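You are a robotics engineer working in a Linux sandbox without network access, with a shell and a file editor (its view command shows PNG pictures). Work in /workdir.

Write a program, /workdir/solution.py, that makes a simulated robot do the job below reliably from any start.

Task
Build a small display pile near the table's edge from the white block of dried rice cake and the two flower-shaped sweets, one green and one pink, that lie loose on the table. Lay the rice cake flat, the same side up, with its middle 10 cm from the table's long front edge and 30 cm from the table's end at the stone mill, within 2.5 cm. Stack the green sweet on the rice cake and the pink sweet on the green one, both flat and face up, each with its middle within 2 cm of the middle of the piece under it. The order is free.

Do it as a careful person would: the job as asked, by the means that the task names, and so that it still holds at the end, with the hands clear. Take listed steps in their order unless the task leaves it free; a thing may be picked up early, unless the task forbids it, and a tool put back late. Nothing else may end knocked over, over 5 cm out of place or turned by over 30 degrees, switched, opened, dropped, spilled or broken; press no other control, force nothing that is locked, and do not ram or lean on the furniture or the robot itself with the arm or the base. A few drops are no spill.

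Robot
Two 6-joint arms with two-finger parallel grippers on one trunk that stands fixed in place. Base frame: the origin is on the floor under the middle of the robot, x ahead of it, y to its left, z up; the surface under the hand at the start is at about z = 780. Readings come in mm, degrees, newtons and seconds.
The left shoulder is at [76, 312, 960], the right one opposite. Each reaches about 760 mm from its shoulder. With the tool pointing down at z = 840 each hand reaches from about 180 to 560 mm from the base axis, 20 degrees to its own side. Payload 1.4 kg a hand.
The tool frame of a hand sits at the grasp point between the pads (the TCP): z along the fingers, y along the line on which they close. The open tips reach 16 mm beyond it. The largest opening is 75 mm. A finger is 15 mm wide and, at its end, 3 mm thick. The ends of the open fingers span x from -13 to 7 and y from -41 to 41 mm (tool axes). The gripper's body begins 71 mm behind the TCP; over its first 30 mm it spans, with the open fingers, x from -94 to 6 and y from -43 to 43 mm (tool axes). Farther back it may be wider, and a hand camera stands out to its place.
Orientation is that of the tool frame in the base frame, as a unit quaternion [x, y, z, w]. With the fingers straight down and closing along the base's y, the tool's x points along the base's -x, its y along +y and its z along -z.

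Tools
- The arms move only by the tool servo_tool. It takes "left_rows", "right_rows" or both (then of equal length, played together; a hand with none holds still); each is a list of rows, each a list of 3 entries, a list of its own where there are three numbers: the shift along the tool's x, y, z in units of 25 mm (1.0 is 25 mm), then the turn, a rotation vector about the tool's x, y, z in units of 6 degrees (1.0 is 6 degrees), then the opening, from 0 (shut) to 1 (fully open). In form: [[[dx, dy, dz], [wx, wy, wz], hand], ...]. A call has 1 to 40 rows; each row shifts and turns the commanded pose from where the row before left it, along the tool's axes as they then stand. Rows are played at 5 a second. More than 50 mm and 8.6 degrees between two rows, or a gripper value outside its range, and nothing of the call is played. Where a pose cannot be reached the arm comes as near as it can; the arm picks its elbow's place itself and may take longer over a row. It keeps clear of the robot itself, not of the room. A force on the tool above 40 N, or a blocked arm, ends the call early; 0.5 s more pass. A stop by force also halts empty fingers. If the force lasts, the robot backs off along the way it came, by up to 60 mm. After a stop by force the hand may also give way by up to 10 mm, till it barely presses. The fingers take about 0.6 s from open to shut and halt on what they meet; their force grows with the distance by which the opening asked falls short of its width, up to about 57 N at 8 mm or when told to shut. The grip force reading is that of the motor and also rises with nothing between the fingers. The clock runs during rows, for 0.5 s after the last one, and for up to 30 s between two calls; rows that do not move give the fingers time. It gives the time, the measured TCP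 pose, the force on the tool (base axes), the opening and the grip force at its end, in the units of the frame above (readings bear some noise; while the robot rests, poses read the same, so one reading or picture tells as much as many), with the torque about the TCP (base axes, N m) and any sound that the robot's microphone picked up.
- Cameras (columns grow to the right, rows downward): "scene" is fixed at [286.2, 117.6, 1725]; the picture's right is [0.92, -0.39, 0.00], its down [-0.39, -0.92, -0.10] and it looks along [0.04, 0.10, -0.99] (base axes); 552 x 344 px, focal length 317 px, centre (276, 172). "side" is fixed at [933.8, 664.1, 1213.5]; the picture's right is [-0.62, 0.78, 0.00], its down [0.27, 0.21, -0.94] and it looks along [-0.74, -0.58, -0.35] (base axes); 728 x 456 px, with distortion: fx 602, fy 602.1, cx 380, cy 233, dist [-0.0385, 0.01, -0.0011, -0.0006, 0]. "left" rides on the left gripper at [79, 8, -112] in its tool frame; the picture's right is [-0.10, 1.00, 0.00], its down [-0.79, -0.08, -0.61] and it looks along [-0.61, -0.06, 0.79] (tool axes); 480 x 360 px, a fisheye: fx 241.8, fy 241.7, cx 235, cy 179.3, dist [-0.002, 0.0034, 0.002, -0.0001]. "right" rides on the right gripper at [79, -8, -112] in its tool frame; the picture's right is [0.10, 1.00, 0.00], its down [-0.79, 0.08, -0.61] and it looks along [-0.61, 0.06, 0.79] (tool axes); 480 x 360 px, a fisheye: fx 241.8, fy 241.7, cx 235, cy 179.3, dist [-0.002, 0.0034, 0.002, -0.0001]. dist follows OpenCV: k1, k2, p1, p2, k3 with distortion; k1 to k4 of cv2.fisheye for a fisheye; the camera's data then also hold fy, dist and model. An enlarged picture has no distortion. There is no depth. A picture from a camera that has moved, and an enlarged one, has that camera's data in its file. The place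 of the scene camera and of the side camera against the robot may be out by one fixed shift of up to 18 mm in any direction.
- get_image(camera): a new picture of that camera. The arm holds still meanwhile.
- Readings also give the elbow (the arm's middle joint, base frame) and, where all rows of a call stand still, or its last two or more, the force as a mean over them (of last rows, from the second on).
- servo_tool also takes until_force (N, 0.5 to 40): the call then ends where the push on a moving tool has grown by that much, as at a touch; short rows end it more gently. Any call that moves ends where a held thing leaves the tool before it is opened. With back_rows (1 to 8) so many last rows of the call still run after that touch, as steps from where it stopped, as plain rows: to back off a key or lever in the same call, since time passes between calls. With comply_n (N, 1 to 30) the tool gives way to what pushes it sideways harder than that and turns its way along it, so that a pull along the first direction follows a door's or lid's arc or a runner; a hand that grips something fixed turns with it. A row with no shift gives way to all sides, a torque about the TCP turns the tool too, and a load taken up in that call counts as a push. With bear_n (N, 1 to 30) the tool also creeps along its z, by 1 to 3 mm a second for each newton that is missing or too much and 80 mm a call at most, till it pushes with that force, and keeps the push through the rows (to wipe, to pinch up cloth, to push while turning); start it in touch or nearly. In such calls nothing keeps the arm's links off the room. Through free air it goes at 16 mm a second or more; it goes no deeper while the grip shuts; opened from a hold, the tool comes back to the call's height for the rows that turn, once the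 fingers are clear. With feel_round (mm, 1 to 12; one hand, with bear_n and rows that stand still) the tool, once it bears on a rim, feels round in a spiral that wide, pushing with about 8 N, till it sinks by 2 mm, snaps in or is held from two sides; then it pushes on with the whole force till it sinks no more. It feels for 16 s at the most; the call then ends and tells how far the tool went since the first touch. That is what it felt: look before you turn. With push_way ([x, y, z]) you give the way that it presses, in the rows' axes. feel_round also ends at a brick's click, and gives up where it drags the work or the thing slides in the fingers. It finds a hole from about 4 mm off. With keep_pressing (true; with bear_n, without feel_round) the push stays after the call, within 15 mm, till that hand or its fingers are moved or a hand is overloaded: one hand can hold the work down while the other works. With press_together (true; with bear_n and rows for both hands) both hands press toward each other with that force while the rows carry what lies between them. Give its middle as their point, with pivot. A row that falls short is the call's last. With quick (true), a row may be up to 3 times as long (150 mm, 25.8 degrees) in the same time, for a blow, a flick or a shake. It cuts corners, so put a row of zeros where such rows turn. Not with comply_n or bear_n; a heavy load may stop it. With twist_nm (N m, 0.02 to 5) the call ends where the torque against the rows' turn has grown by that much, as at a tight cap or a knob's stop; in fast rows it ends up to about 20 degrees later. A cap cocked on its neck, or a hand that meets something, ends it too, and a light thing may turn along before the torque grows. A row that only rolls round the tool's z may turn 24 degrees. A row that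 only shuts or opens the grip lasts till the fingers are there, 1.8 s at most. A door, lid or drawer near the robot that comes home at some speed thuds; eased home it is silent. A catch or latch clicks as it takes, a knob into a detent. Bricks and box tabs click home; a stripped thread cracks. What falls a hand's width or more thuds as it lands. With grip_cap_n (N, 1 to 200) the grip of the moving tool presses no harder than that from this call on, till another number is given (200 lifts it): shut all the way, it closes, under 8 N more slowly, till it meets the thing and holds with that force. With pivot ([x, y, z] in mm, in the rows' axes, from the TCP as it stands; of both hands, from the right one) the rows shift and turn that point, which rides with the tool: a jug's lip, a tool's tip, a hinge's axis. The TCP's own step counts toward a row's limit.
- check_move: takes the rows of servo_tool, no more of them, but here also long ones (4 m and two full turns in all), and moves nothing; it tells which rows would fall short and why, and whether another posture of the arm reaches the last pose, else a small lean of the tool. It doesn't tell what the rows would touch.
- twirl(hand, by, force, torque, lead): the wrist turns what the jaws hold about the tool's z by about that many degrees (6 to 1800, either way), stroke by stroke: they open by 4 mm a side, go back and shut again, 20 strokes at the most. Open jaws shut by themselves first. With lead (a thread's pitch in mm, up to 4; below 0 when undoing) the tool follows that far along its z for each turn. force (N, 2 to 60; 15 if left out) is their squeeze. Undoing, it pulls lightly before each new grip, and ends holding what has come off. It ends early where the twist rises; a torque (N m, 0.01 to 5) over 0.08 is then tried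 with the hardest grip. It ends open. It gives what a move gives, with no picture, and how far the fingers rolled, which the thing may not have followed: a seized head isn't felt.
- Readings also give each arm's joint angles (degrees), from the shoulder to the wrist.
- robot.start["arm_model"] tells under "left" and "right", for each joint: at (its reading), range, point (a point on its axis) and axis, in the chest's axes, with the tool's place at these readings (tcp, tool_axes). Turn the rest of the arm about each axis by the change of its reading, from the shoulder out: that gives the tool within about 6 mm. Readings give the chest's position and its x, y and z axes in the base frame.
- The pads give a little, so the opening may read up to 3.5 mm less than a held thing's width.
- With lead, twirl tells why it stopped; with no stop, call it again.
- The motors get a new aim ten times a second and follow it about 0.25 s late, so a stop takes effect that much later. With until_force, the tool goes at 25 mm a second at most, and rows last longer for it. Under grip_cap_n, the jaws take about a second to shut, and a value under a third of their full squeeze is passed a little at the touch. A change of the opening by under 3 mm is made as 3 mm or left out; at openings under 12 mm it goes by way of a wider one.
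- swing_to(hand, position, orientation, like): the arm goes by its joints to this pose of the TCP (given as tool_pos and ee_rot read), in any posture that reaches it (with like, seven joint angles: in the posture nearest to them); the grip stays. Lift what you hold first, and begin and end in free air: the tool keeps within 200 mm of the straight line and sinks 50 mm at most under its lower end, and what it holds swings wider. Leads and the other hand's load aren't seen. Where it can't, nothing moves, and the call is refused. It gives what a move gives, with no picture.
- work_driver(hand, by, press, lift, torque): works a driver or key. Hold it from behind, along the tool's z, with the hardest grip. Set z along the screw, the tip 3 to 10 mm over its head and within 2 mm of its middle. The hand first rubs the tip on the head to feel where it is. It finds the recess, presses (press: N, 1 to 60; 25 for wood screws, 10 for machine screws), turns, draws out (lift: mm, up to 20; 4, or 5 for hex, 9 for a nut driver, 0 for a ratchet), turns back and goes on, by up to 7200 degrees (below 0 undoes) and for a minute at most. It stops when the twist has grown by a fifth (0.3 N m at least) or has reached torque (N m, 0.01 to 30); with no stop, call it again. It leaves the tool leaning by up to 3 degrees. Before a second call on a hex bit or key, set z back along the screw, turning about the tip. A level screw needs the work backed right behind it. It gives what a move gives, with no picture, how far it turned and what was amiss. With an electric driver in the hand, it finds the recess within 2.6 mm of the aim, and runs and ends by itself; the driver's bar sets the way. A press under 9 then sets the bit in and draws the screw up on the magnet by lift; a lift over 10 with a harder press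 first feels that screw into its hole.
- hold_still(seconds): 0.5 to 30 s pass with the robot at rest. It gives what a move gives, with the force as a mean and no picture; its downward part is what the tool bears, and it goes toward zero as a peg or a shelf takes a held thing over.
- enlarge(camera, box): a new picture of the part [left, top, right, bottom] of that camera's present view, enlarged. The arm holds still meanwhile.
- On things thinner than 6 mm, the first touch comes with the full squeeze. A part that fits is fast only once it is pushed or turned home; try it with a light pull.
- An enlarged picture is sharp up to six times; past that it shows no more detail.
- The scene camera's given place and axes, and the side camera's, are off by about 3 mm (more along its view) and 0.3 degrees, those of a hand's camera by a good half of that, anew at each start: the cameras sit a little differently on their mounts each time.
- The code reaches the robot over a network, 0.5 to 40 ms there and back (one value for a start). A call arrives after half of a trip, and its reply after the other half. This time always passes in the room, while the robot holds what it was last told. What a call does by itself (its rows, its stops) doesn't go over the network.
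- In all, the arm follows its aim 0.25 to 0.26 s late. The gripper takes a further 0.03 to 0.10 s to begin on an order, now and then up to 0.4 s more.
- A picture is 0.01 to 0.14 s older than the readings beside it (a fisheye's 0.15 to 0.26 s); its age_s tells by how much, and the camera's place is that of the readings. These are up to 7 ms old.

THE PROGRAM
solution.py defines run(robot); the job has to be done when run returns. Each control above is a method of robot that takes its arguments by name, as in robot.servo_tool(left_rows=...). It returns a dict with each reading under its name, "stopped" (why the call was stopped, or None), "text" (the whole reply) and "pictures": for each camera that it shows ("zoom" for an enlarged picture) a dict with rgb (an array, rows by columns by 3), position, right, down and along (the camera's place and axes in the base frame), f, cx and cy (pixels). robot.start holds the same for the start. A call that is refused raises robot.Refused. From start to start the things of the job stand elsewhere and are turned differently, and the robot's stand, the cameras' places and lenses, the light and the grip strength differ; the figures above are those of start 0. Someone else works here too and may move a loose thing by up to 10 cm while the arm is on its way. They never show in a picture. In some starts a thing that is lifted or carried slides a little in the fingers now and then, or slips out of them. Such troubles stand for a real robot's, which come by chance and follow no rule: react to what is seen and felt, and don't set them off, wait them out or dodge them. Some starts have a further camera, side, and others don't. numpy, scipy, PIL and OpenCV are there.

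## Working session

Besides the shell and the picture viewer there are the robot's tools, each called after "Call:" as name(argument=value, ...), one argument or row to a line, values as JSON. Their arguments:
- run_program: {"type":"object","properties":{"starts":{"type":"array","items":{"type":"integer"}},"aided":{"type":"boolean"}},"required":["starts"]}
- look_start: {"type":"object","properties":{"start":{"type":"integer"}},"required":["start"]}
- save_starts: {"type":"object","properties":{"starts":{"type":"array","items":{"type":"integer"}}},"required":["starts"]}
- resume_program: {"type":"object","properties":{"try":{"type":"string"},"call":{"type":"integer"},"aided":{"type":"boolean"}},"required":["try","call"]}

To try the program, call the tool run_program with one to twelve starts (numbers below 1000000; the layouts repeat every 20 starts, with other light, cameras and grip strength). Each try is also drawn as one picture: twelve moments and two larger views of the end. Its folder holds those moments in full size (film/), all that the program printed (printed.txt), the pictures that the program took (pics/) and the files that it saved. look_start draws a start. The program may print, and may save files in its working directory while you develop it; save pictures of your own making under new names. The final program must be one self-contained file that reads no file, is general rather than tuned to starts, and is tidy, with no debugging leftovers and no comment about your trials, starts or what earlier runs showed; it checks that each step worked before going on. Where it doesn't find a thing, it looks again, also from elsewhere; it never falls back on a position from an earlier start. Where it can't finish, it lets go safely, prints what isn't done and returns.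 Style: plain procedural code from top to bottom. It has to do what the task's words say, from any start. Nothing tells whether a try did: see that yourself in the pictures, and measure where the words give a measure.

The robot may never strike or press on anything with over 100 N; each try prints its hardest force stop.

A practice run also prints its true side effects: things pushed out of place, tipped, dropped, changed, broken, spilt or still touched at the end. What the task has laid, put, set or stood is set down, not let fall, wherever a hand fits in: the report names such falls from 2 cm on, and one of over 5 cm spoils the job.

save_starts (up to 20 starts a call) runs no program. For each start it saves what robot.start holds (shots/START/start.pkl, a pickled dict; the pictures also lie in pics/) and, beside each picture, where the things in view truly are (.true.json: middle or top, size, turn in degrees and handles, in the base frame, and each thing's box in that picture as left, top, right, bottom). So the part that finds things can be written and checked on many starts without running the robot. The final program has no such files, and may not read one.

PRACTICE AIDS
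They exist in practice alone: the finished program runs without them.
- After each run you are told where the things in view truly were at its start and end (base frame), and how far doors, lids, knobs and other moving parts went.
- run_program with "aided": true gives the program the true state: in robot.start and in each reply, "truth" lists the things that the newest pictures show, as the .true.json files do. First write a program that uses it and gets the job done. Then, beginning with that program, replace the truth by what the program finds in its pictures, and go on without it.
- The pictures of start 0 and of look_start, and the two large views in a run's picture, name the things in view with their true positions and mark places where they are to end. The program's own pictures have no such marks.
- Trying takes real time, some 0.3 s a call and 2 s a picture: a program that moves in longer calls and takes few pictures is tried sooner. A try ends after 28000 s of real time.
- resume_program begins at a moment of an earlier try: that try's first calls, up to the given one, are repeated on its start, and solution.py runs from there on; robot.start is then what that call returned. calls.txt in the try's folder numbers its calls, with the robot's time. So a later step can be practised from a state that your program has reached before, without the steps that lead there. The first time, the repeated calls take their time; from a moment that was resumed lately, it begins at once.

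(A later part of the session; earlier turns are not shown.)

Call:
run_program(
  starts=[700,701,702,703,704,705,706,707,708,709,710,711],
  aided=true,
)

```text
start 700: the program ran to its end; ended at 254 s after 200 calls; force stops 0; side effects: none; picture: runs/027_start700/film.png
truly, at the start (base frame, mm): dried rice cake middle [491.0, 127.0, 787.0], turned 112.0 degrees; table front strip top [460.0, 380.0, 780.0], turned -90.0 degrees; pressed sugar sweet middle [529.0, -61.0, 786.0], turned 80.0 degrees; pressed sugar sweet middle [505.0, 36.0, 786.0], turned 40.0 degrees; tin lid middle [680.0, -70.0, 859.0], turned -98.0 degrees; tin lid middle [680.0, -280.0, 859.0], turned -98.0 degrees; soybean tin middle [680.0, -70.0, 822.0], turned -98.0 degrees; soybean flour tin middle [680.0, -280.0, 822.0], turned -98.0 degrees; teaspoon middle [615.0, 180.0, 787.0], turned -84.0 degrees; wooden paddle middle [625.0, 382.0, 784.0], turned -86.0 degrees
truly, at the end (base frame, mm): dried rice cake middle [425.0, -68.0, 787.0], turned 136.0 degrees; table front strip top [460.0, 380.0, 780.0], turned -90.0 degrees; pressed sugar sweet middle [424.0, -64.0, 801.0], turned 52.0 degrees; pressed sugar sweet middle [427.0, -62.0, 814.0], turned 17.0 degrees; wooden paddle middle [625.0, 382.0, 784.0], turned -86.0 degrees
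truly, parts that move: kitchen timer dial turns from 0 (shut) to 355 (open) degrees: 0 at the start, 0 to 0 on the way, 0 at the end; induction plate heat dial turns from 210 (shut) to 0 (open) degrees: 210 at the start, 210 to 210 on the way, 210 at the end
310 lines; The pile is built.

start 701: the program ran to its end; ended at 192 s after 150 calls; force stops 0; side effects: none; picture: runs/027_start701/film.png
truly, at the start (base frame, mm): dried rice cake middle [337.0, 60.0, 787.0], turned 106.0 degrees; table front strip top [410.0, 280.0, 780.0], turned -90.0 degrees; pressed sugar sweet middle [474.0, -27.0, 786.0], turned -83.0 degrees; pressed sugar sweet middle [343.0, -20.0, 786.0], turned -137.0 degrees; tin lid middle [630.0, -170.0, 859.0], turned -98.0 degrees; teaspoon middle [565.0, 80.0, 787.0], turned -84.0 degrees; soybean tin middle [630.0, -170.0, 822.0], turned -98.0 degrees; wooden paddle middle [575.0, 282.0, 784.0], turned -86.0 degrees; tin lid middle [630.0, -380.0, 859.0], turned -98.0 degrees; kitchen timer dial middle [660.0, 190.0, 828.0], turned to 0.0 degrees (shut 0.0, open 355.0)
truly, at the end (base frame, mm): dried rice cake middle [367.0, -170.0, 787.0], turned 101.0 degrees; table front strip top [410.0, 280.0, 780.0], turned -90.0 degrees; pressed sugar sweet middle [368.0, -170.0, 801.0], turned -96.0 degrees; pressed sugar sweet middle [366.0, -170.0, 814.0], turned -169.0 degrees; tin lid middle [630.0, -380.0, 859.0], turned -98.0 degrees; soybean flour tin middle [630.0, -380.0, 822.0], turned -98.0 degrees; matcha tin middle [655.0, 360.0, 822.0], turned -98.0 degrees
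truly, parts that move: kitchen timer dial turns from 0 (shut) to 355 (open) degrees: 0 at the start, 0 to 0 on the way, 0 at the end; induction plate heat dial turns from 210 (shut) to 0 (open) degrees: 210 at the start, 210 to 210 on the way, 210 at the end
230 lines; The pile is built.

start 702: the program ran to its end; ended at 151 s after 124 calls; force stops 0; side effects: none; picture: runs/027_start702/film.png
truly, at the start (base frame, mm): dried rice cake middle [336.0, 22.0, 787.0], turned 90.0 degrees; table front strip top [460.0, 330.0, 780.0], turned -90.0 degrees; pressed sugar sweet middle [555.0, -95.0, 786.0], turned -13.0 degrees; pressed sugar sweet middle [437.0, -12.0, 786.0], turned 162.0 degrees; tin lid middle [680.0, -330.0, 859.0], turned -98.0 degrees; soybean flour tin middle [680.0, -330.0, 822.0], turned -98.0 degrees; tin lid middle [680.0, -120.0, 859.0], turned -98.0 degrees; soybean tin middle [680.0, -120.0, 822.0], turned -98.0 degrees; kitchen scale tare button middle [682.0, 510.0, 799.0], slid to -0.0 (shut 0.0, open 2.0); wooden paddle middle [625.0, 332.0, 784.0], turned -86.0 degrees; tin lid middle [705.0, 410.0, 859.0], turned -98.0 degrees; matcha tin middle [705.0, 410.0, 822.0], turned -98.0 degrees
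truly, at the end (base frame, mm): dried rice cake middle [425.0, -117.0, 787.0], turned 14.0 degrees; table front strip top [460.0, 330.0, 780.0], turned -90.0 degrees; pressed sugar sweet middle [427.0, -119.0, 801.0], turned -20.0 degrees; pressed sugar sweet middle [428.0, -117.0, 814.0], turned 122.0 degrees; kitchen scale tare button middle [682.0, 510.0, 799.0], slid to -0.0 (shut 0.0, open 2.0)
truly, parts that move: kitchen scale tare button slides from 0 (shut) to 2 (open) mm: -0 at the start, -0 to -0 on the way, -0 at the end; kitchen timer dial turns from 0 (shut) to 355 (open) degrees: 0 at the start, 0 to 0 on the way, 0 at the end; induction plate heat dial turns from 210 (shut) to 0 (open) degrees: 210 at the start, 210 to 210 on the way, 210 at the end
185 lines; The pile is built.

start 703: the program ran to its end; ended at 165 s after 134 calls; force stops 0; side effects: none; picture: runs/027_start703/film.png
truly, at the start (base frame, mm): dried rice cake middle [521.0, 207.0, 787.0], turned -140.0 degrees; table front strip top [460.0, 380.0, 780.0], turned -90.0 degrees; pressed sugar sweet middle [552.0, 53.0, 786.0], turned -15.0 degrees; pressed sugar sweet middle [340.0, 149.0, 786.0], turned -179.0 degrees; tin lid middle [680.0, -70.0, 859.0], turned -98.0 degrees; soybean tin middle [680.0, -70.0, 822.0], turned -98.0 degrees; tin lid middle [680.0, -280.0, 859.0], turned -98.0 degrees; teaspoon middle [615.0, 180.0, 787.0], turned -84.0 degrees; soybean flour tin middle [680.0, -280.0, 822.0], turned -98.0 degrees
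truly, at the end (base frame, mm): dried rice cake middle [414.0, -75.0, 787.0], turned 158.0 degrees; table front strip top [460.0, 380.0, 780.0], turned -90.0 degrees; pressed sugar sweet middle [417.0, -77.0, 801.0], turned -47.0 degrees; pressed sugar sweet middle [415.0, -77.0, 814.0], turned 134.0 degrees; wooden paddle middle [625.0, 382.0, 784.0], turned -86.0 degrees
truly, parts that move: kitchen timer dial turns from 0 (shut) to 355 (open) degrees: 0 at the start, 0 to 0 on the way, 0 at the end; induction plate heat dial turns from 210 (shut) to 0 (open) degrees: 210 at the start, 210 to 210 on the way, 210 at the end
204 lines; The pile is built.

start 704: the program ran to its end; ended at 146 s after 119 calls; force stops 0; side effects: none; picture: runs/027_start704/film.png
truly, at the start (base frame, mm): dried rice cake middle [360.0, 138.0, 787.0], turned 80.0 degrees; table front strip top [410.0, 280.0, 780.0], turned -90.0 degrees; pressed sugar sweet middle [502.0, -26.0, 786.0], turned 49.0 degrees; pressed sugar sweet middle [386.0, -37.0, 786.0], turned -138.0 degrees; tin lid middle [630.0, -170.0, 859.0], turned -98.0 degrees; soybean tin middle [630.0, -170.0, 822.0], turned -98.0 degrees; teaspoon middle [565.0, 80.0, 787.0], turned -84.0 degrees; tin lid middle [630.0, -380.0, 859.0], turned -98.0 degrees; wooden paddle middle [575.0, 282.0, 784.0], turned -86.0 degrees; soybean flour tin middle [630.0, -380.0, 822.0], turned -98.0 degrees; kitchen timer dial middle [660.0, 190.0, 828.0], turned to 0.0 degrees (shut 0.0, open 355.0); kitchen timer middle [660.0, 190.0, 797.0], turned -90.0 degrees; tin lid middle [655.0, 360.0, 859.0], turned -98.0 degrees; small dish middle [758.0, -280.0, 792.0], turned -90.0 degrees
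truly, at the end (base frame, mm): dried rice cake middle [368.0, -164.0, 787.0], turned 12.0 degrees; table front strip top [410.0, 280.0, 780.0], turned -90.0 degrees; pressed sugar sweet middle [370.0, -162.0, 801.0], turned 13.0 degrees; pressed sugar sweet middle [368.0, -162.0, 814.0], turned -168.0 degrees; tin lid middle [630.0, -380.0, 859.0], turned -98.0 degrees; kitchen scale tare button middle [632.0, 460.0, 799.0], slid to -0.0 (shut 0.0, open 2.0); soybean flour tin middle [630.0, -380.0, 822.0], turned -98.0 degrees; tin lid middle [655.0, 360.0, 859.0], turned -98.0 degrees; wooden paddle middle [575.0, 282.0, 784.0], turned -86.0 degrees
truly, parts that move: kitchen timer dial turns from 0 (shut) to 355 (open) degrees: 0 at the start, 0 to 0 on the way, 0 at the end; kitchen scale tare button slides from 0 (shut) to 2 (open) mm: -0 at the start, -0 to -0 on the way, -0 at the end; induction plate heat dial turns from 210 (shut) to 0 (open) degrees: 210 at the start, 210 to 210 on the way, 210 at the end
179 lines; The pile is built.

start 705: the program ran to its end; ended at 225 s after 177 calls; force stops 0; side effects: none; picture: runs/027_start705/film.png
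truly, at the start (base frame, mm): dried rice cake middle [317.0, 81.0, 787.0], turned -128.0 degrees; table front strip top [360.0, 280.0, 780.0], turned -90.0 degrees; pressed sugar sweet middle [418.0, 31.0, 786.0], turned -58.0 degrees; pressed sugar sweet middle [387.0, -108.0, 786.0], turned 152.0 degrees; teaspoon middle [515.0, 80.0, 787.0], turned -84.0 degrees; wooden paddle middle [525.0, 282.0, 784.0], turned -86.0 degrees; tin lid middle [580.0, -170.0, 859.0], turned -98.0 degrees; kitchen timer dial middle [610.0, 190.0, 828.0], turned to 0.0 degrees (shut 0.0, open 355.0); soybean tin middle [580.0, -170.0, 822.0], turned -98.0 degrees; kitchen timer middle [610.0, 190.0, 797.0], turned -90.0 degrees; tin lid middle [580.0, -380.0, 859.0], turned -98.0 degrees; tin lid middle [605.0, 360.0, 859.0], turned -98.0 degrees; matcha tin middle [605.0, 360.0, 822.0], turned -98.0 degrees; soybean flour tin middle [580.0, -380.0, 822.0], turned -98.0 degrees; induction plate heat dial middle [689.0, 40.0, 817.0], turned to 210.0 degrees (shut 210.0, open 0.0)
truly, at the end (base frame, mm): dried rice cake middle [322.0, -159.0, 787.0], turned -166.0 degrees; table front strip top [360.0, 280.0, 780.0], turned -90.0 degrees; pressed sugar sweet middle [321.0, -160.0, 801.0], turned -96.0 degrees; pressed sugar sweet middle [322.0, -156.0, 814.0], turned 120.0 degrees; tin lid middle [580.0, -380.0, 859.0], turned -98.0 degrees; soybean flour tin middle [580.0, -380.0, 822.0], turned -98.0 degrees; kitchen scale tare button middle [582.0, 460.0, 799.0], slid to -0.0 (shut 0.0, open 2.0); tin lid middle [605.0, 360.0, 859.0], turned -98.0 degrees; matcha tin middle [605.0, 360.0, 822.0], turned -98.0 degrees; wooden paddle middle [525.0, 282.0, 784.0], turned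 -86.0 degrees; kitchen scale middle [665.0, 520.0, 789.0], turned -87.0 degrees
truly, parts that move: kitchen timer dial turns from 0 (shut) to 355 (open) degrees: 0 at the start, 0 to 0 on the way, 0 at the end; induction plate heat dial turns from 210 (shut) to 0 (open) degrees: 210 at the start, 210 to 210 on the way, 210 at the end; kitchen scale tare button slides from 0 (shut) to 2 (open) mm: -0 at the start, -0 to -0 on the way, -0 at the end
265 lines; The pile is built.

start 706: the program ran to its end; ended at 229 s after 184 calls; force stops 0; side effects: none; picture: runs/027_start706/film.png
truly, at the start (base frame, mm): dried rice cake middle [369.0, 133.0, 787.0], turned 164.0 degrees; table front strip top [360.0, 330.0, 780.0], turned -90.0 degrees; pressed sugar sweet middle [440.0, 2.0, 786.0], turned -163.0 degrees; pressed sugar sweet middle [320.0, -49.0, 786.0], turned -178.0 degrees; teaspoon middle [515.0, 130.0, 787.0], turned -84.0 degrees; tin lid middle [580.0, -120.0, 859.0], turned -98.0 degrees; soybean tin middle [580.0, -120.0, 822.0], turned -98.0 degrees; wooden paddle middle [525.0, 332.0, 784.0], turned -86.0 degrees; kitchen timer dial middle [610.0, 240.0, 828.0], turned to 0.0 degrees (shut 0.0, open 355.0); kitchen timer middle [610.0, 240.0, 797.0], turned -90.0 degrees; tin lid middle [580.0, -330.0, 859.0], turned -98.0 degrees; soybean flour tin middle [580.0, -330.0, 822.0], turned -98.0 degrees; induction plate heat dial middle [689.0, 90.0, 817.0], turned to 210.0 degrees (shut 210.0, open 0.0); tin lid middle [605.0, 410.0, 859.0], turned -98.0 degrees; matcha tin middle [605.0, 410.0, 822.0], turned -98.0 degrees
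truly, at the end (base frame, mm): dried rice cake middle [328.0, -122.0, 787.0], turned 121.0 degrees; table front strip top [360.0, 330.0, 780.0], turned -90.0 degrees; pressed sugar sweet middle [333.0, -123.0, 801.0], turned 162.0 degrees; pressed sugar sweet middle [333.0, -125.0, 814.0], turned -165.0 degrees; kitchen scale tare button middle [582.0, 510.0, 799.0], slid to -0.0 (shut 0.0, open 2.0); tin lid middle [605.0, 410.0, 859.0], turned -98.0 degrees; tin lid middle [580.0, -330.0, 859.0], turned -98.0 degrees; wooden paddle middle [525.0, 332.0, 784.0], turned -86.0 degrees; matcha tin middle [605.0, 410.0, 822.0], turned -98.0 degrees; soybean flour tin middle [580.0, -330.0, 822.0], turned -98.0 degrees; kitchen scale middle [665.0, 570.0, 789.0], turned -87.0 degrees
truly, parts that move: kitchen timer dial turns from 0 (shut) to 355 (open) degrees: 0 at the start, 0 to 0 on the way, 0 at the end; induction plate heat dial turns from 210 (shut) to 0 (open) degrees: 210 at the start, 210 to 210 on the way, 210 at the end; kitchen scale tare button slides from 0 (shut) to 2 (open) mm: -0 at the start, -0 to -0 on the way, -0 at the end
271 lines; The pile is built.

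start 707: the program ran to its end; ended at 172 s after 148 calls; force stops 0; side effects: none; picture: runs/027_start707/film.png
truly, at the start (base frame, mm): dried rice cake middle [422.0, 169.0, 787.0], turned -13.0 degrees; table front strip top [410.0, 330.0, 780.0], turned -90.0 degrees; pressed sugar sweet middle [483.0, -12.0, 786.0], turned 142.0 degrees; pressed sugar sweet middle [460.0, 49.0, 786.0], turned -28.0 degrees; teaspoon middle [565.0, 130.0, 787.0], turned -84.0 degrees; wooden paddle middle [575.0, 332.0, 784.0], turned -86.0 degrees; tin lid middle [630.0, -120.0, 859.0], turned -98.0 degrees; soybean tin middle [630.0, -120.0, 822.0], turned -98.0 degrees; kitchen timer dial middle [660.0, 240.0, 828.0], turned to 0.0 degrees (shut 0.0, open 355.0); kitchen timer middle [660.0, 240.0, 797.0], turned -90.0 degrees; tin lid middle [655.0, 410.0, 859.0], turned -98.0 degrees; tin lid middle [630.0, -330.0, 859.0], turned -98.0 degrees; matcha tin middle [655.0, 410.0, 822.0], turned -98.0 degrees; soybean flour tin middle [630.0, -330.0, 822.0], turned -98.0 degrees; induction plate heat dial middle [739.0, 90.0, 817.0], turned to 210.0 degrees (shut 210.0, open 0.0)
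truly, at the end (base frame, mm): dried rice cake middle [366.0, -113.0, 787.0], turned -54.0 degrees; table front strip top [410.0, 330.0, 780.0], turned -90.0 degrees; pressed sugar sweet middle [366.0, -117.0, 801.0], turned 126.0 degrees; pressed sugar sweet middle [368.0, -117.0, 814.0], turned -61.0 degrees; kitchen scale tare button middle [632.0, 510.0, 799.0], slid to -0.0 (shut 0.0, open 2.0); tin lid middle [655.0, 410.0, 859.0], turned -98.0 degrees; tin lid middle [630.0, -330.0, 859.0], turned -98.0 degrees; wooden paddle middle [575.0, 332.0, 784.0], turned -86.0 degrees; matcha tin middle [655.0, 410.0, 822.0], turned -98.0 degrees; soybean flour tin middle [630.0, -330.0, 822.0], turned -98.0 degrees
truly, parts that move: kitchen timer dial turns from 0 (shut) to 355 (open) degrees: 0 at the start, 0 to 0 on the way, 0 at the end; induction plate heat dial turns from 210 (shut) to 0 (open) degrees: 210 at the start, 210 to 210 on the way, 210 at the end; kitchen scale tare button slides from 0 (shut) to 2 (open) mm: -0 at the start, -0 to -0 on the way, -0 at the end
223 lines; The pile is built.

start 708: the program ran to its end; ended at 889 s after 777 calls; force stops 8, the hardest at 41 N; side effects: rice cake broken; picture: runs/027_start708/film.png
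truly, at the start (base frame, mm): dried rice cake middle [293.0, 203.0, 787.0], turned -71.0 degrees; table front strip top [360.0, 380.0, 780.0], turned -90.0 degrees; pressed sugar sweet middle [427.0, 69.0, 786.0], turned 169.0 degrees; pressed sugar sweet middle [279.0, 2.0, 786.0], turned -119.0 degrees; teaspoon middle [515.0, 180.0, 787.0], turned -84.0 degrees; wooden paddle middle [525.0, 382.0, 784.0], turned -86.0 degrees; kitchen timer dial middle [610.0, 290.0, 828.0], turned to 0.0 degrees (shut 0.0, open 355.0); tin lid middle [580.0, -70.0, 859.0], turned -98.0 degrees; kitchen timer middle [610.0, 290.0, 797.0], turned -90.0 degrees; soybean tin middle [580.0, -70.0, 822.0], turned -98.0 degrees; tin lid middle [605.0, 460.0, 859.0], turned -98.0 degrees; induction plate heat dial middle [689.0, 140.0, 817.0], turned to 210.0 degrees (shut 210.0, open 0.0); tin lid middle [580.0, -280.0, 859.0], turned -98.0 degrees; matcha tin middle [605.0, 460.0, 822.0], turned -98.0 degrees; soybean flour tin middle [580.0, -280.0, 822.0], turned -98.0 degrees
truly, at the end (base frame, mm): dried rice cake middle [303.0, -73.0, 783.0], turned -55.0 degrees; table front strip top [360.0, 380.0, 780.0], turned -90.0 degrees; pressed sugar sweet middle [395.0, 17.0, 786.0], turned -129.0 degrees; pressed sugar sweet middle [279.0, 2.0, 786.0], turned -119.0 degrees; tin lid middle [605.0, 460.0, 859.0], turned -98.0 degrees; kitchen scale tare button middle [582.0, 561.0, 799.0], slid to -0.0 (shut 0.0, open 2.0); wooden paddle middle [525.0, 382.0, 784.0], turned -86.0 degrees; matcha tin middle [605.0, 460.0, 822.0], turned -98.0 degrees; tin lid middle [580.0, -280.0, 859.0], turned -98.0 degrees; soybean flour tin middle [580.0, -280.0, 822.0], turned -98.0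 degrees
truly, parts that move: kitchen timer dial turns from 0 (shut) to 355 (open) degrees: 0 at the start, 0 to 0 on the way, 0 at the end; induction plate heat dial turns from 210 (shut) to 0 (open) degrees: 210 at the start, 210 to 210 on the way, 210 at the end; kitchen scale tare button slides from 0 (shut) to 2 (open) mm: -0 at the start, -0 to -0 on the way, -0 at the end; mill runner stone turns from 0 (shut) to 360 (open) degrees: 0 at the start, 0 to 0 on the way, 0 at the end
1233 lines; The pile isn't finished: the pieces didn't stay where they were put

start 709: the program ran to its end; ended at 215 s after 180 calls; force stops 0; side effects: none; picture: runs/027_start709/film.png
truly, at the start (base frame, mm): dried rice cake middle [391.0, 187.0, 787.0], turned 42.0 degrees; table front strip top [460.0, 330.0, 780.0], turned -90.0 degrees; pressed sugar sweet middle [550.0, 99.0, 786.0], turned -120.0 degrees; pressed sugar sweet middle [366.0, 88.0, 786.0], turned 117.0 degrees; teaspoon middle [615.0, 130.0, 787.0], turned -84.0 degrees; wooden paddle middle [625.0, 332.0, 784.0], turned -86.0 degrees; tin lid middle [680.0, -120.0, 859.0], turned -98.0 degrees; kitchen timer dial middle [710.0, 240.0, 828.0], turned to 0.0 degrees (shut 0.0, open 355.0); soybean tin middle [680.0, -120.0, 822.0], turned -98.0 degrees; kitchen timer middle [710.0, 240.0, 797.0], turned -90.0 degrees; tin lid middle [705.0, 410.0, 859.0], turned -98.0 degrees; tin lid middle [680.0, -330.0, 859.0], turned -98.0 degrees; matcha tin middle [705.0, 410.0, 822.0], turned -98.0 degrees
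truly, at the end (base frame, mm): dried rice cake middle [415.0, -124.0, 787.0], turned 13.0 degrees; table front strip top [460.0, 330.0, 780.0], turned -90.0 degrees; pressed sugar sweet middle [415.0, -122.0, 801.0], turned -159.0 degrees; pressed sugar sweet middle [415.0, -120.0, 814.0], turned 85.0 degrees
truly, parts that move: kitchen timer dial turns from 0 (shut) to 355 (open) degrees: 0 at the start, 0 to 0 on the way, 0 at the end; kitchen scale tare button slides from 0 (shut) to 2 (open) mm: -0 at the start, -0 to -0 on the way, -0 at the end; induction plate heat dial turns from 210 (shut) to 0 (open) degrees: 210 at the start, 210 to 210 on the way, 210 at the end
271 lines; The pile is built.

start 710: the program ran to its end; ended at 1337 s after 1042 calls; force stops 0; side effects: none; picture: runs/027_start710/film.png
truly, at the start (base frame, mm): dried rice cake middle [260.0, 99.0, 787.0], turned -34.0 degrees; table front strip top [360.0, 330.0, 780.0], turned -90.0 degrees; pressed sugar sweet middle [375.0, -5.0, 786.0], turned 86.0 degrees; pressed sugar sweet middle [248.0, 20.0, 786.0], turned 172.0 degrees; tin lid middle [580.0, -120.0, 859.0], turned -98.0 degrees; teaspoon middle [515.0, 130.0, 787.0], turned -84.0 degrees; soybean tin middle [580.0, -120.0, 822.0], turned -98.0 degrees; wooden paddle middle [525.0, 332.0, 784.0], turned -86.0 degrees; tin lid middle [580.0, -330.0, 859.0], turned -98.0 degrees; kitchen timer dial middle [610.0, 240.0, 828.0], turned to 0.0 degrees (shut 0.0, open 355.0); soybean flour tin middle [580.0, -330.0, 822.0], turned -98.0 degrees; kitchen timer middle [610.0, 240.0, 797.0], turned -90.0 degrees; induction plate heat dial middle [689.0, 90.0, 817.0], turned to 210.0 degrees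 (shut 210.0, open 0.0); tin lid middle [605.0, 410.0, 859.0], turned -98.0 degrees; small dish middle [708.0, -230.0, 792.0], turned -90.0 degrees; matcha tin middle [605.0, 410.0, 822.0], turned -98.0 degrees
truly, at the end (base frame, mm): dried rice cake middle [321.0, -117.0, 787.0], turned -57.0 degrees; table front strip top [360.0, 330.0, 780.0], turned -90.0 degrees; pressed sugar sweet middle [320.0, -115.0, 801.0], turned 125.0 degrees; pressed sugar sweet middle [248.0, 20.0, 786.0], turned 172.0 degrees; kitchen scale tare button middle [582.0, 510.0, 799.0], slid to -0.0 (shut 0.0, open 2.0); tin lid middle [605.0, 410.0, 859.0], turned -98.0 degrees; tin lid middle [580.0, -330.0, 859.0], turned -98.0 degrees; matcha tin middle [605.0, 410.0, 822.0], turned -98.0 degrees; wooden paddle middle [525.0, 332.0, 784.0], turned -86.0 degrees; soybean flour tin middle [580.0, -330.0, 822.0], turned -98.0 degrees; kitchen scale middle [665.0, 570.0, 789.0], turned -87.0 degrees
truly, parts that move: kitchen timer dial turns from 0 (shut) to 355 (open) degrees: 0 at the start, 0 to 0 on the way, 0 at the end; induction plate heat dial turns from 210 (shut) to 0 (open) degrees: 210 at the start, 210 to 210 on the way, 210 at the end; kitchen scale tare button slides from 0 (shut) to 2 (open) mm: -0 at the start, -0 to -0 on the way, -0 at the end
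1717 lines; The pile isn't finished: the pieces didn't stay where they were put

start 711: the program ran to its end; ended at 158 s after 135 calls; force stops 0; side effects: none; picture: runs/027_start711/film.png
truly, at the start (base frame, mm): dried rice cake middle [325.0, 133.0, 787.0], turned 91.0 degrees; table front strip top [360.0, 380.0, 780.0], turned -90.0 degrees; pressed sugar sweet middle [375.0, 51.0, 786.0], turned -82.0 degrees; pressed sugar sweet middle [248.0, 38.0, 786.0], turned 133.0 degrees; teaspoon middle [515.0, 180.0, 787.0], turned -84.0 degrees; wooden paddle middle [525.0, 382.0, 784.0], turned -86.0 degrees; kitchen timer dial middle [610.0, 290.0, 828.0], turned to 0.0 degrees (shut 0.0, open 355.0); kitchen timer middle [610.0, 290.0, 797.0], turned -90.0 degrees; tin lid middle [580.0, -70.0, 859.0], turned -98.0 degrees; tin lid middle [605.0, 460.0, 859.0], turned -98.0 degrees; matcha tin middle [605.0, 460.0, 822.0], turned -98.0 degrees; soybean tin middle [580.0, -70.0, 822.0], turned -98.0 degrees; induction plate heat dial middle [689.0, 140.0, 817.0], turned to 210.0 degrees (shut 210.0, open 0.0); tin lid middle [580.0, -280.0, 859.0], turned -98.0 degrees; soybean flour tin middle [580.0, -280.0, 822.0], turned -98.0 degrees; kitchen scale tare button middle [582.0, 560.0, 799.0], slid to -0.0 (shut 0.0, open 2.0)
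truly, at the end (base frame, mm): dried rice cake middle [323.0, -65.0, 787.0], turned 21.0 degrees; table front strip top [360.0, 380.0, 780.0], turned -90.0 degrees; pressed sugar sweet middle [325.0, -65.0, 801.0], turned -122.0 degrees; pressed sugar sweet middle [325.0, -65.0, 814.0], turned 129.0 degrees; tin lid middle [605.0, 460.0, 859.0], turned -98.0 degrees; kitchen scale tare button middle [582.0, 560.0, 799.0], slid to -0.0 (shut 0.0, open 2.0); wooden paddle middle [525.0, 382.0, 784.0], turned -86.0 degrees; matcha tin middle [605.0, 460.0, 822.0], turned -98.0 degrees; tin lid middle [580.0, -280.0, 859.0], turned -98.0 degrees; soybean flour tin middle [580.0, -280.0, 822.0], turned -98.0 degrees; kitchen timer dial middle [610.0, 290.0, 828.0], turned to 0.0 degrees (shut 0.0, open 355.0)
truly, parts that move: kitchen timer dial turns from 0 (shut) to 355 (open) degrees: 0 at the start, 0 to 0 on the way, 0 at the end; induction plate heat dial turns from 210 (shut) to 0 (open) degrees: 210 at the start, 210 to 210 on the way, 210 at the end; kitchen scale tare button slides from 0 (shut) to 2 (open) mm: -0 at the start, -0 to -0 on the way, -0 at the end
200 lines; The pile is built.
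```

```bash
cd /workdir && python dev/score.py 027; cat dev/show.py; python dev/show.py 027_start708 0 75 | cut -c1-210
```

```text
700 cake:l22!B! cake:l22 green:r30 pink:l22!R! pink:l22!R! pink:r30!B! pink:r22 None {'stopped in row 10 (left hand): the held thing left', 'stopped in row 3 (right hand): the held thing left'}
701 cake:r15!R! cake:l30!B! cake:r22 green:r22 pink:r15 None {'stopped in row 1 (left hand): the held thing left '}
702 cake:r15 green:r22 pink:r15 None 
703 cake:l22!R! cake:l22 green:l30 pink:l22 None 
704 cake:r22 green:r22 pink:r15 None 
705 cake:r15!B! cake:r22 cake:r22 green:r15 pink:r15 None {'stopped in row 5 (right hand): the held thing left'}
706 pink*:r15!R! pink*:l22 cake:l15 green:r15 pink:l22 None 
707 cake:l22 green:r22!R! green:l22 pink:l22 None 
708 cake:l15!B! cake:r15!B! cake:r22!R! cake:r15!R! cake:l22! cake:r5! cake:l15 green:l15!S green*:l15 cake:l15!R! cake:l5!R! cake:r22!R! cake:l22!R! cake:r15 cake:r15!R! cake:l15!R! cake:r5:r22!R! cake:l5:l5!R! cake:r22:r22!R! cake:l22:l22!R! cake:r15:r15!R! cake:l15:l15!R! cake:r30:r30!R! cake:r5:l5!R! {'stopped in row 12 (left hand): the force on the to', 'stopped in row 8 (left hand): the held thing left ', 'stopped in row 8 (left hand): the force on the too', 'stopped in row 6 (right hand): the force on the to', 'stopped in row 3 (right hand): the force on the to', 'stopped in row 7 (right hand): the force on the to', 'stopped in row 7 (left hand): the force on the too', 'stopped in row 5 (right hand): the force on the to', 'heard: thud'}
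709 EBH cake:l30!R! cake:r38 green:l30 pink:r15 None 
710 cake:l15!R! cake:l22 green:r15 [I up[-0.8_-5._]s0.88] green:l22:l15 [I up[-1.__-5.2]s0.91] green:r15:r15 [I up[-1.__-5.4]s0.88] green:r15:r15 [I up[-0.9_-5.1]s0.90] green:l22:l15 [I up[-0.3_-5.4]s0.90] green:l22:l15 [I up[-0.9_-5.2]s0.89] green:l22:l15 [I up[-0.3_-5.6]s0.90] green:l22:l15 [I up[-0.4_-6._]s0.91] green:l22:l15 [I up[-0.2_-5.7]s0.90] green:l22:l15 [I up[-0.4_-5.5]s0.91] green:r15:r15 [I up[-0.9_-5.1]s0.88] green:l22:l15 [I up[-0.8_-5.3]s0.89] green:l22:l15!R! [I up[-0.8_-5.3]s0.88] green:l15:l15 [I up[-0.9_-5.3]s0.88] green:l15:l15 [I up[-0.8_-5.3]s0.88] green:l15:l15 [I up[-0.7_-5.3]s0.88] green:r15:r15 [I up[-0.7_-5.9]s0.88] green:l15:l15 [I up[-0.9_-5.2]s0.91] green:r15:r15 [I up[-0.8_-5.3]s0.87] green:r15:r15 [I up[-0.9_-5.1]s0.91] green:r15:r15 [I up[-1.__-5.4]s0.87] green:r15:l15 
711 cake:r15 green:r15 pink:r15 None 
import sys,re
t=open(f'/workdir/runs/{sys.argv[1]}/dbg.txt').read().split('\n')
a=int(sys.argv[2]) if len(sys.argv)>2 else 0; b=int(sys.argv[3]) if len(sys.argv)>3 else 9999
n=0;last=None
for l in t:
    m=re.match(r'#(\d+)',l)
    if m: n=int(m.group(1))
    if not a<=n<=b: continue
    if ' enlarge ' in l or ' get_image ' in l:
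        cam=re.search(r"camera': '(\w)",l).group(1)
        tr=re.findall(r"\('(\w)[^']*', array\(\[([^\]]*)\]\), (-?\d+)\)",l)
        s=' '.join(f"{x}({re.sub(r'[ .]','',p)};{y})" for x,p,y in tr)
        l=f"#{n} pic {cam} "+(s if s!=last else '');last=s
    print(re.sub(r' +',' ',l).replace(', ',',')[:170])
#1 t2.4 l rows9 [ 279.8 517.1 1000.3] F[-3.4,-3.3,-2.4] w75.0 g0.1 j[-44,18,0,79,83,90,1] 
#2 t5.3 r rows12 [ 277.5 -521.5 1002.3] F[-3.2,3.5,-2.6] w75.0 g0.1 j[-45,18,0,78,83,90,0] 
#3 pic s d(293,203,787;-71) p(427,69,786;169) p(279,2,786;-119)
#4 pic s 
 > find_in cake [284.8 209.2 780. ] up[-0.1 -0.1] yaw109 s0.69 c0.05 d0
#5 pic s 
 > find_in pink [270.8 8.9 780. ] up[-0. -0.] yaw24 s0.90 c0.02 d1
#6 pic s 
 > find_in green [420.6 75.2 780. ] up[-0.1 -0. ] yaw25 s0.90 c0.06 d1
 > find_goal [309.4 -64.9 780. ]
 > next_step [cake,[309.4 -64.9 780. ],None]
#7 check_move {'left_rows': [[[4.609408680209525,-3.6884735180914587,1.4668141608025247],[0.7620546865447717,-1.1089645818041234,5.559412519572782],1.0],[[2.0099378887282
 > plan_carry {'yaw': -70.6,'tilt': 15.0,'place_tilt': 15.0,'approach': 15.0,'cost': 1.8,'hand': 'left','place_yaw': -55.7,'lift': 35.9}
#8 t10.7 l rows11 [248.7 226.7 927.2] F[2.2,0.5,1.2] w61.9 g0.2 j[20,-19,0,132,52,88,-2] 
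#9 t12.8 l rows8 [276.5 233. 872.9] F[1.4,-0.6,1.9] w61.9 g0.2 j[18,-8,0,136,42,79,-51] 
#10 pic l 
 > find_in cake [285.1 216.2 773.6] up[ 3.9 -1.6] yaw109 s0.86 c0.04 d0
#11 t15.3 l rows5 [280.5 225.7 832.3] F[-1.1,1.7,-0.3] w61.9 g0.0 j[19,3,0,136,36,78,-52] 
#12 pic l 
 > find_in cake [289.3 210.6 773.3] up[4.8 0.2] yaw108 s0.84 c0.04 d0
#13 t16.9 l rows4 [291.6 215.6 810.6] F[-1.8,-0.3,2.3] w61.9 g0.0 j[19,9,0,135,31,76,-52] 
#14 pic l 
 > find_in cake [291.2 209.9 773.6] up[4.8 0.2] yaw108 s0.82 c0.03 d0
#15 t18.7 l rows5 [296.9 211.7 794.1] F[0.6,0.8,1.5] w61.9 g0.0 j[19,13,0,136,26,76,-52] 
#16 pic l 
 > find_in cake [292.2 209.5 774.3] up[ 4.8 -0. ] yaw108 s0.81 c0.02 d0
 > reach_round cake [292.2 209.5 774.3] up[ 4.8 -0. ] yaw108 s0.81 c0.02 d0
#17 t22.2 l rows6 [296.2 211.6 793.7] F[0.3,-0.4,1.5] w38.6 g2.6 j[19,13,0,136,26,76,-52] 
#18 t23.4 l rows3 [290.8 213.5 824. ] F[-0.3,0.9,-2.4] w38.6 g2.4 j[19,8,0,134,35,76,-52] 
#19 t24.3 l rows2 [291.1 213.1 829.4] F[0.5,0.4,-2.5] w38.6 g2.8 j[19,7,0,133,36,76,-52] 
#20 t26.6 l rows15 [300.4 77.8 835.8] F[1.2,-0.8,-0.1] w22.4 g0.0 j[41,18,0,117,33,80,-22] stopped in row 8 (left hand): the held thing left the tool; the commanded pose 
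 > bring_over None
 > carry False
#21 t27.5 l rows2 [298.8 79.1 849.3] F[-2.6,1.6,-2.3] w4.5 g0.0 j[41,17,0,115,37,80,-22] 
#22 t28.4 l rows2 [299. 78.7 856.5] F[2.6,-1.7,-1.8] w0.0 g27.7 j[41,16,0,114,39,80,-22] 
#23 t29.9 l rows5 [281.5 93. 941.7] F[0.8,-1.1,-1.0] w0.0 g27.6 j[43,3,0,109,53,90,0] 
#24 t33.2 l rows14 [ 278. 519.6 1002.9] F[-3.3,-3.5,-2.7] w75.0 g0.1 j[-46,18,0,78,83,89,-1] 
#25 pic s d(290,104,787;-66) p(427,69,786;169) p(279,2,786;-119)
#26 pic s 
 > find_in cake [281.5 110.6 780. ] up[-0.1 -0.1] yaw114 s0.74 c0.06 d0
#27 pic s 
 > find_in pink [270.8 8.9 780. ] up[-0. -0.] yaw25 s0.90 c0.01 d1
#28 pic s 
 > find_in green [420.6 75.2 780. ] up[-0.1 -0. ] yaw25 s0.90 c0.06 d1
 > next_step [cake,[309.4 -64.9 780. ],None]
#29 check_move {'right_rows': [[[5.807908483174893,5.477552077393342,0.9630747466827061],[-0.8064764274874077,-0.56854530173456,-5.8923151214356215],1.0],[[1.655511931549
 > plan_carry {'yaw': 113.9,'tilt': 15.0,'place_tilt': 15.0,'approach': 15.0,'cost': 1.8,'hand': 'right','place_yaw': 21.7,'lift': 33.1}
#30 t39.9 r rows17 [263.9 76.7 927.6] F[-2.4,-4.7,-1.1] w61.9 g0.1 j[62,31,0,76,57,90,0] 
#31 t42.2 r rows9 [289.5 87.4 872.1] F[-3.7,-4.6,0.1] w61.9 g0.1 j[59,40,0,74,57,78,-54] 
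#32 pic r 
 > find_in cake [285. 117. 783.7] up[ 0.1 -3.5] yaw112 s0.84 c0.05 d0
#33 t44.6 r rows4 [291.8 105.7 845.3] F[0.2,0.3,1.2] w61.9 g0.1 j[60,42,0,77,48,77,-51] 
#34 pic r 
 > find_in cake [282.9 117.8 784.2] up[-0.2 -3.4] yaw112 s0.90 c0.05 d0
#35 t46.2 r rows4 [284.8 113.1 822.2] F[-1.1,-2.1,0.8] w61.9 g0.0 j[61,45,0,78,44,76,-50] 
#36 pic r 
 > find_in cake [280.4 117.9 783.5] up[-0.1 -3.4] yaw112 s0.90 c0.04 d0
#37 t47.9 r rows5 [280.5 113.8 804.7] F[0.2,-0.5,3.0] w61.9 g0.1 j[61,46,0,80,41,76,-50] 
#38 pic r 
 > find_in cake [280.3 117.9 782.6] up[-0.1 -3.5] yaw112 s0.80 c0.04 d0
#39 t49.1 r rows2 [280.8 113.5 803.6] F[-1.6,-3.3,3.7] w61.9 g0.0 j[61,46,0,80,41,77,-50] 
#40 pic r 
 > find_in cake [280.3 118.2 782.1] up[-0.1 -3.6] yaw112 s0.76 c0.03 d0
#41 t50.5 r rows3 [280.8 113.5 803.7] F[-2.0,-2.6,2.2] w61.9 g0.0 j[61,46,0,80,41,77,-50] 
#42 t51.6 r rows3 [280.7 113.5 803.8] F[-2.9,-4.5,0.5] w61.9 g0.0 j[61,46,0,80,42,77,-50] 
#43 t52.7 r rows3 [280.3 112.8 804.3] F[-1.3,-3.6,0.6] w61.9 g0.0 j[61,46,0,80,42,77,-50] 
#44 t53.8 r rows3 [280. 112.1 805.1] F[-2.6,-4.0,0.7] w61.9 g0.0 j[61,46,0,80,42,77,-50] 
 > ease_off None
 > reach_round cake [280.3 118.2 782.1] up[-0.1 -3.6] yaw112 s0.76 c0.03 d0
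#45 t57.6 r rows6 [280.1 111.6 805.5] F[0.5,-0.1,0.5] w31.1 g21.9 j[61,46,0,80,42,77,-50] 
#46 t59.5 r rows3 [277.8 109. 829.6] F[-2.4,-6.1,-1.2] w24.4 g13.6 j[61,45,0,76,49,77,-50] 
#47 t61.0 r rows2 [278.4 109.2 838.9] F[4.5,6.7,-0.2] w25.8 g7.0 j[61,44,0,75,50,77,-50] 
 > bring_over None
 > carry False
#48 t61.9 r rows2 [277.6 107.6 852.6] F[-0.2,-0.8,-2.2] w25.8 g7.0 j[61,43,0,74,53,77,-50] 
#49 t64.2 r rows9 [262.5 85.7 937.7] F[0.7,1.0,-1.8] w25.8 g6.2 j[62,31,0,74,58,90,0] 
#50 t68.1 r rows17 [ 277.7 -517.7 998.3] F[-4.2,6.3,-3.2] w75.0 g0.1 j[-46,18,0,80,82,89,-1] ['heard: thud']
#51 pic s d(272,77,787;-117) p(427,69,786;169) p(279,2,786;-119)
#52 pic s 
 > find_in cake [260.1 84.9 780. ] up[-0. -0.1] yaw63 s0.56 c0.06 d0
#53 pic s 
 > find_in cake [774.9 121.4 780. ] up[-0. -0.] yaw0 s0.51 c0.03 d0
#54 pic s 
 > find_in None
#55 pic s 
 > find_in None
#56 pic s 
 > find_in None
#57 pic s 
 > find_in None
#58 pic s 
 > find_in pink [270.8 8.9 780. ] up[-0. -0.] yaw25 s0.90 c0.01 d1
#59 pic s 
 > find_in green [420.6 75.2 780. ] up[-0.1 -0. ] yaw25 s0.89 c0.06 d1
 > next_step [cake,[309.4 -64.9 780. ],None]
#60 check_move {'right_rows': [[[8.424615604727975,7.09821766433106,1.6310266183730004],[-1.6425768809747747,-1.1474308538218827,-8.848497573275912],1.0],[[-0.25972700113
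 > plan_carry {'yaw': 63.3,'tilt': 22.0,'place_tilt': 22.0,'approach': 22.0,'cost': 2.2,'hand': 'right','place_yaw': 21.7,'lift': 32.5}
#61 t76.2 r rows17 [233.4 30.1 926.8] F[-2.3,-3.1,0.6] w61.9 g0.1 j[62,13,0,103,43,90,0] 
#62 t77.3 r rows3 [246.1 54.6 875.8] F[0.8,-0.8,1.5] w61.9 g0.1 j[62,21,0,105,32,90,-1] 
#63 pic r 
 > find_in cake [275.7 119.4 751.3] up[ 0.1 -1.6] yaw62 s0.79 c0.04 d0
#64 t80.6 r rows9 [265.4 100.2 807.6] F[-1.0,-4.5,1.4] w61.9 g0.1 j[63,37,0,96,25,90,1] 
#65 pic r 
 > find_in cake [268.6 106.9 763. ] up[ 0.6 -1.3] yaw61 s0.78 c0.04 d0
#66 t81.7 r rows2 [266.4 103.4 804.7] F[-2.5,-4.5,4.5] w61.9 g0.0 j[63,38,0,96,24,90,1] 
#67 pic r 
 > find_in cake [268.1 106.4 763.6] up[ 0.6 -1.3] yaw61 s0.79 c0.05 d0
#68 t83.7 r rows6 [266.9 103.2 803.1] F[-2.2,-3.9,14.3] w61.9 g0.1 j[62,38,0,96,23,89,1] 
#69 pic r 
 > find_in cake [268.6 106.2 762.3] up[ 0.6 -1.3] yaw61 s0.78 c0.05 d0
#70 t85.6 r rows6 [266.8 102.8 801.7] F[-2.1,-5.3,23.5] w61.9 g0.1 j[62,38,0,96,23,90,1] 
#71 pic r 
 > find_in cake [268.4 106.4 761.1] up[ 0.6 -1.3] yaw61 s0.79 c0.05 d0
#72 t87.6 r rows6 [266.7 101.8 797.4] F[-6.7,-10.0,31.6] w61.9 g0.0 j[62,38,0,96,22,89,1] 
#73 pic r 
 > find_in cake [268.1 105. 756.7] up[ 0.7 -1.2] yaw61 s0.78 c0.05 d0
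#74 t89.2 r rows6 [262.6 93. 803.5] F[-0.5,0.0,5.5] w61.9 g0.0 j[62,38,0,96,26,90,1] stopped in row 5 (right hand): the force on the tool passed its limit at 41 N (the re
 > reach_round None
 > carry False
#75 t90.5 r rows4 [265.4 97.7 839.4] F[-0.2,0.9,-1.6] w61.9 g0.1 j[62,34,0,93,31,90,1] 
```

```bash
cd /workdir && ls runs/023_start*/ | head -20; for r in 022 023 024 025 026; do d=$(ls -d runs/${r}_start* | head -1); echo "== $r"; grep -n -A14 '^def fingers' $d/solution.py 2>/dev/null | head -40; grep '^G' $d/dbg.txt | head -14; done 2>&1 | cut -c1-220
```

```text
runs/023_start101/:
calls.txt
dbg.txt
film
film.png
fits.pkl
pics
printed.txt
solution.py

runs/023_start102/:
calls.txt
dbg.txt
film
film.png
fits.pkl
pics
printed.txt
solution.py

== 022
946:def fingers(rig, hand, openings, **options):
947-    r = rig['robot'].r.servo_tool(**{hand + '_rows': [[[0,0,0],[0,0,0], o / 75] for o in openings]}, **options)
948-    rig['read'] = r
949-    return f"t{r['time']} w{r[hand+'_gripper_width']} g{r[hand+'_grip_force']}" + (' STOP' if r['stopped'] else '')
950-def take_hold(rig, plan, mapped, width):
951-    piece = reach_round(rig, plan, mapped, opening_for(width))
952-    if not piece: return None
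953-    hand = plan['hand']
954-    print('width', width)
955-    for cap, steps in ((200, (46, 43, 40, 37, 34)), (200, (46, 42.5, 39, 35.5)), (200, (46, 45, 44, 43, 42, 41, 40, 39, 38, 37, 36, 35, 34, 33)), (3, (46, 43, 40, 37, 34)), (3, (46, 0, 0, 0, 0)), (1.5, (46, 0, 0, 0, 
956-        print('cap', cap)
957-        for o in steps:
958-            print('  ask', o, fingers(rig, hand, [o], grip_cap_n=cap))
959-        print('  rest', fingers(rig, hand, [o] * 5))
960-        print('  open', fingers(rig, hand, [50] * 2))
== 023
946:def fingers(rig, hand, openings, **options):
947-    r = rig['robot'].r.servo_tool(**{hand + '_rows': [[[0,0,0],[0,0,0], o / 75] for o in openings]}, **options)
948-    rig['read'] = r
949-    return f"{r[hand+'_gripper_width']},{r[hand+'_grip_force']}" + ('!' if r['stopped'] else '')
950-STRAT = {'c3': (62, [3]), 'c1+3': (62, [1, 3]), 'c2': (62, [2]), 'c1': (62, [1]), 'c3near': (47, [3]), 'c1near': (47, [1])}
951-def take_hold(rig, plan, mapped, width):
952-    piece = reach_round(rig, plan, mapped, opening_for(width))
953-    if not piece: return None
954-    hand = plan['hand']
955-    print('width', width)
956-    for cycle in range(30):
957-        for key, (wide, caps) in STRAT.items():
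958-            o = fingers(rig, hand, [wide])
959-            print('G', key, *[fingers(rig, hand, [0] * 6, grip_cap_n=cap) for cap in caps], fingers(rig, hand, [0]))
960-    raise Done
G c3 34.0,3.8 34.0,4.4
G c1+3 38.1,1.2 34.5,2.8 34.5,2.9
G c2 34.3,3.3 34.3,3.2
G c1 37.5,1.2 37.5,0.5
G c3near 35.2,2.4 35.2,2.7
G c1near 36.9,1.2 36.9,1.3
G c3 34.8,2.8 34.8,2.8
G c1+3 38.0,1.7 34.5,3.0 34.5,3.5
G c2 34.3,3.4 34.3,3.7
G c1 37.5,1.0 37.5,0.8
G c3near 35.2,2.8 35.2,2.2
G c1near 37.4,1.0 37.4,1.3
G c3 31.2,21.2 26.4,9.5
G c1+3 24.0,3.5 22.9,7.0 22.9,6.5
== 024
946:def fingers(rig, hand, openings, **options):
947-    r = rig['robot'].r.servo_tool(**{hand + '_rows': [[[0,0,0],[0,0,0], o / 75] for o in openings]}, **options)
948-    t = r['time'] - rig['read']['time']
949-    rig['read'] = r
950-    return f"{r[hand+'_gripper_width']},{r[hand+'_grip_force']},{t:.1f},{int(bool(r['stopped']))}"
951-STRAT = {'f37': (37, 3), 'f36': (36, 3), 'f35': (35, 3), 'f36c7': (36, 7), 'f36c1': (36, 1.5)}
952-def take_hold(rig, plan, mapped, width):
953-    hand = plan['hand']
954-    rng = np.random.default_rng(1)
955-    for block in range(6):
956-        piece = reach_round(rig, plan, mapped, opening_for(width))
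957-        if piece:
958-            for cycle in range(8):
959-                for key, (floor, cap) in STRAT.items():
960-                    fingers(rig, hand, [rng.uniform(46, 49)])
G f37 37.3,1.6,1.7,0 37.3,0.6,0.7,0
G f36 36.7,1.4,2.3,1 36.1,2.5,0.5,1
G f35 33.4,5.1,1.7,1 33.4,4.6,0.7,0
G f36c7 36.4,1.9,1.9,0 36.4,1.7,0.7,0
G f36c1 37.5,0.8,1.7,0 37.5,0.5,0.7,0
G f37 35.2,2.8,1.4,1 35.3,3.0,0.7,0
G f36 35.8,2.1,1.7,0 35.8,2.6,0.8,0
G f35 34.8,3.7,1.4,1 34.8,2.7,0.7,0
G f36c7 35.4,2.8,1.9,0 35.4,2.8,0.7,0
G f36c1 36.9,1.2,1.5,0 36.9,1.6,0.7,0
G f37 36.2,1.6,1.5,0 36.2,2.3,0.7,0
G f36 34.0,3.6,1.5,1 28.4,11.1,1.3,0
G f35 34.8,0.2,1.5,0 34.8,0.3,0.7,0
G f36c7 35.8,0.1,1.7,0 35.8,0.2,0.8,0
== 025
945:def fingers(rig, hand, openings, **options):
946-    r = rig['robot'].r.servo_tool(**{hand + '_rows': [[[0,0,0],[0,0,0], o / 75] for o in openings]}, **options)
947-    t = r['time'] - rig['read']['time']
948-    rig['read'] = r
949-    return f"{r[hand+'_gripper_width']},{r[hand+'_grip_force']},{t:.1f},{int(bool(r['stopped']))}"
950-STRAT = {'c3r1': (1, 3), 'c3r3': (3, 3), 'c3r15': (15, 3), 'c1r1': (1, 1), 'c1r15': (15, 1)}
951-def take_hold(rig, plan, mapped, width):
952-    hand = plan['hand']
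953-    rng = np.random.default_rng(1)
954-    for block in range(6):
955-        piece = reach_round(rig, plan, mapped, opening_for(width)) or reach_round(rig, plan, mapped, opening_for(width))
956-        if piece:
957-            for cycle in range(8):
958-                for key, (rows, cap) in STRAT.items():
959-                    fingers(rig, hand, [rng.uniform(46, 49)])
G c3r1 35.6,2.5,1.6,0 35.6,2.0,0.7,0
G c3r3 33.2,4.7,1.9,0 33.2,5.0,0.8,0
G c3r15 33.7,4.2,4.1,0 33.7,4.5,0.7,0
G c1r1 38.7,1.0,1.4,0 37.2,2.0,1.2,0
G c1r15 37.4,0.7,4.1,0 37.4,1.0,0.7,0
G c3r1 36.1,2.5,1.1,0 36.1,2.1,0.7,0
G c3r3 36.7,2.8,2.0,0 33.4,4.0,1.2,0
G c3r15 36.3,2.1,3.9,0 36.3,1.7,0.7,0
G c1r1 38.5,1.0,1.3,0 38.5,0.2,0.8,0
G c1r15 37.6,0.8,4.1,0 37.6,1.0,0.7,0
G c3r1 34.5,7.3,1.3,0 33.9,4.3,0.7,0
G c3r3 35.6,2.2,1.7,0 35.6,2.4,0.8,0
G c3r15 34.5,3.5,3.9,0 34.5,3.1,0.7,0
G c1r1 35.9,1.8,1.6,0 35.9,1.8,0.7,0
== 026
945:def fingers(rig, hand, openings, **options):
946-    r = rig['robot'].r.servo_tool(**{hand + '_rows': [[[0,0,0],[0,0,0], o / 75] for o in openings]}, **options)
947-    t = r['time'] - rig['read']['time']
948-    rig['read'] = r
949-    return f"{r[hand+'_gripper_width']},{r[hand+'_grip_force']},{t:.1f},{int(bool(r['stopped']))}"
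950-STRAT = {'c3': (4, 3), 'c2': (4, 2), 'c1.5': (4, 1.5)}
951-def take_hold(rig, plan, mapped, width):
952-    hand = plan['hand']
953-    rng = np.random.default_rng(1)
954-    for block in range(6):
955-        piece = reach_round(rig, plan, mapped, opening_for(width)) or reach_round(rig, plan, mapped, opening_for(width))
956-        if piece:
957-            for cycle in range(14):
958-                for key, (rows, cap) in STRAT.items():
959-                    fingers(rig, hand, [rng.uniform(67, 70)])
G c3 53.5,1.9,1.9,0 53.5,2.6,0.7,0
G c2 53.2,2.1,2.1,0 53.2,2.2,0.7,0
G c1.5 53.9,2.4,1.9,0 53.9,2.1,0.8,0
G c3 51.9,3.4,2.1,0 51.9,3.2,0.7,0
G c2 54.3,2.1,2.0,0 54.3,2.2,0.7,0
G c1.5 56.8,2.0,2.1,0 56.8,1.5,0.7,0
G c3 51.9,3.2,1.9,0 51.9,2.7,0.7,0
G c2 55.4,1.0,2.2,0 55.4,1.4,0.7,0
G c1.5 53.2,2.9,1.7,0 53.2,2.7,0.7,0
G c3 52.4,3.3,1.7,0 52.4,2.8,0.7,0
G c2 52.4,2.9,2.7,0 52.4,3.5,0.7,0
G c1.5 56.8,1.3,1.7,0 56.8,1.2,0.7,0
G c3 52.8,2.7,1.7,0 52.8,2.8,0.7,0
G c2 52.6,2.4,2.7,0 52.6,2.9,0.7,0
```

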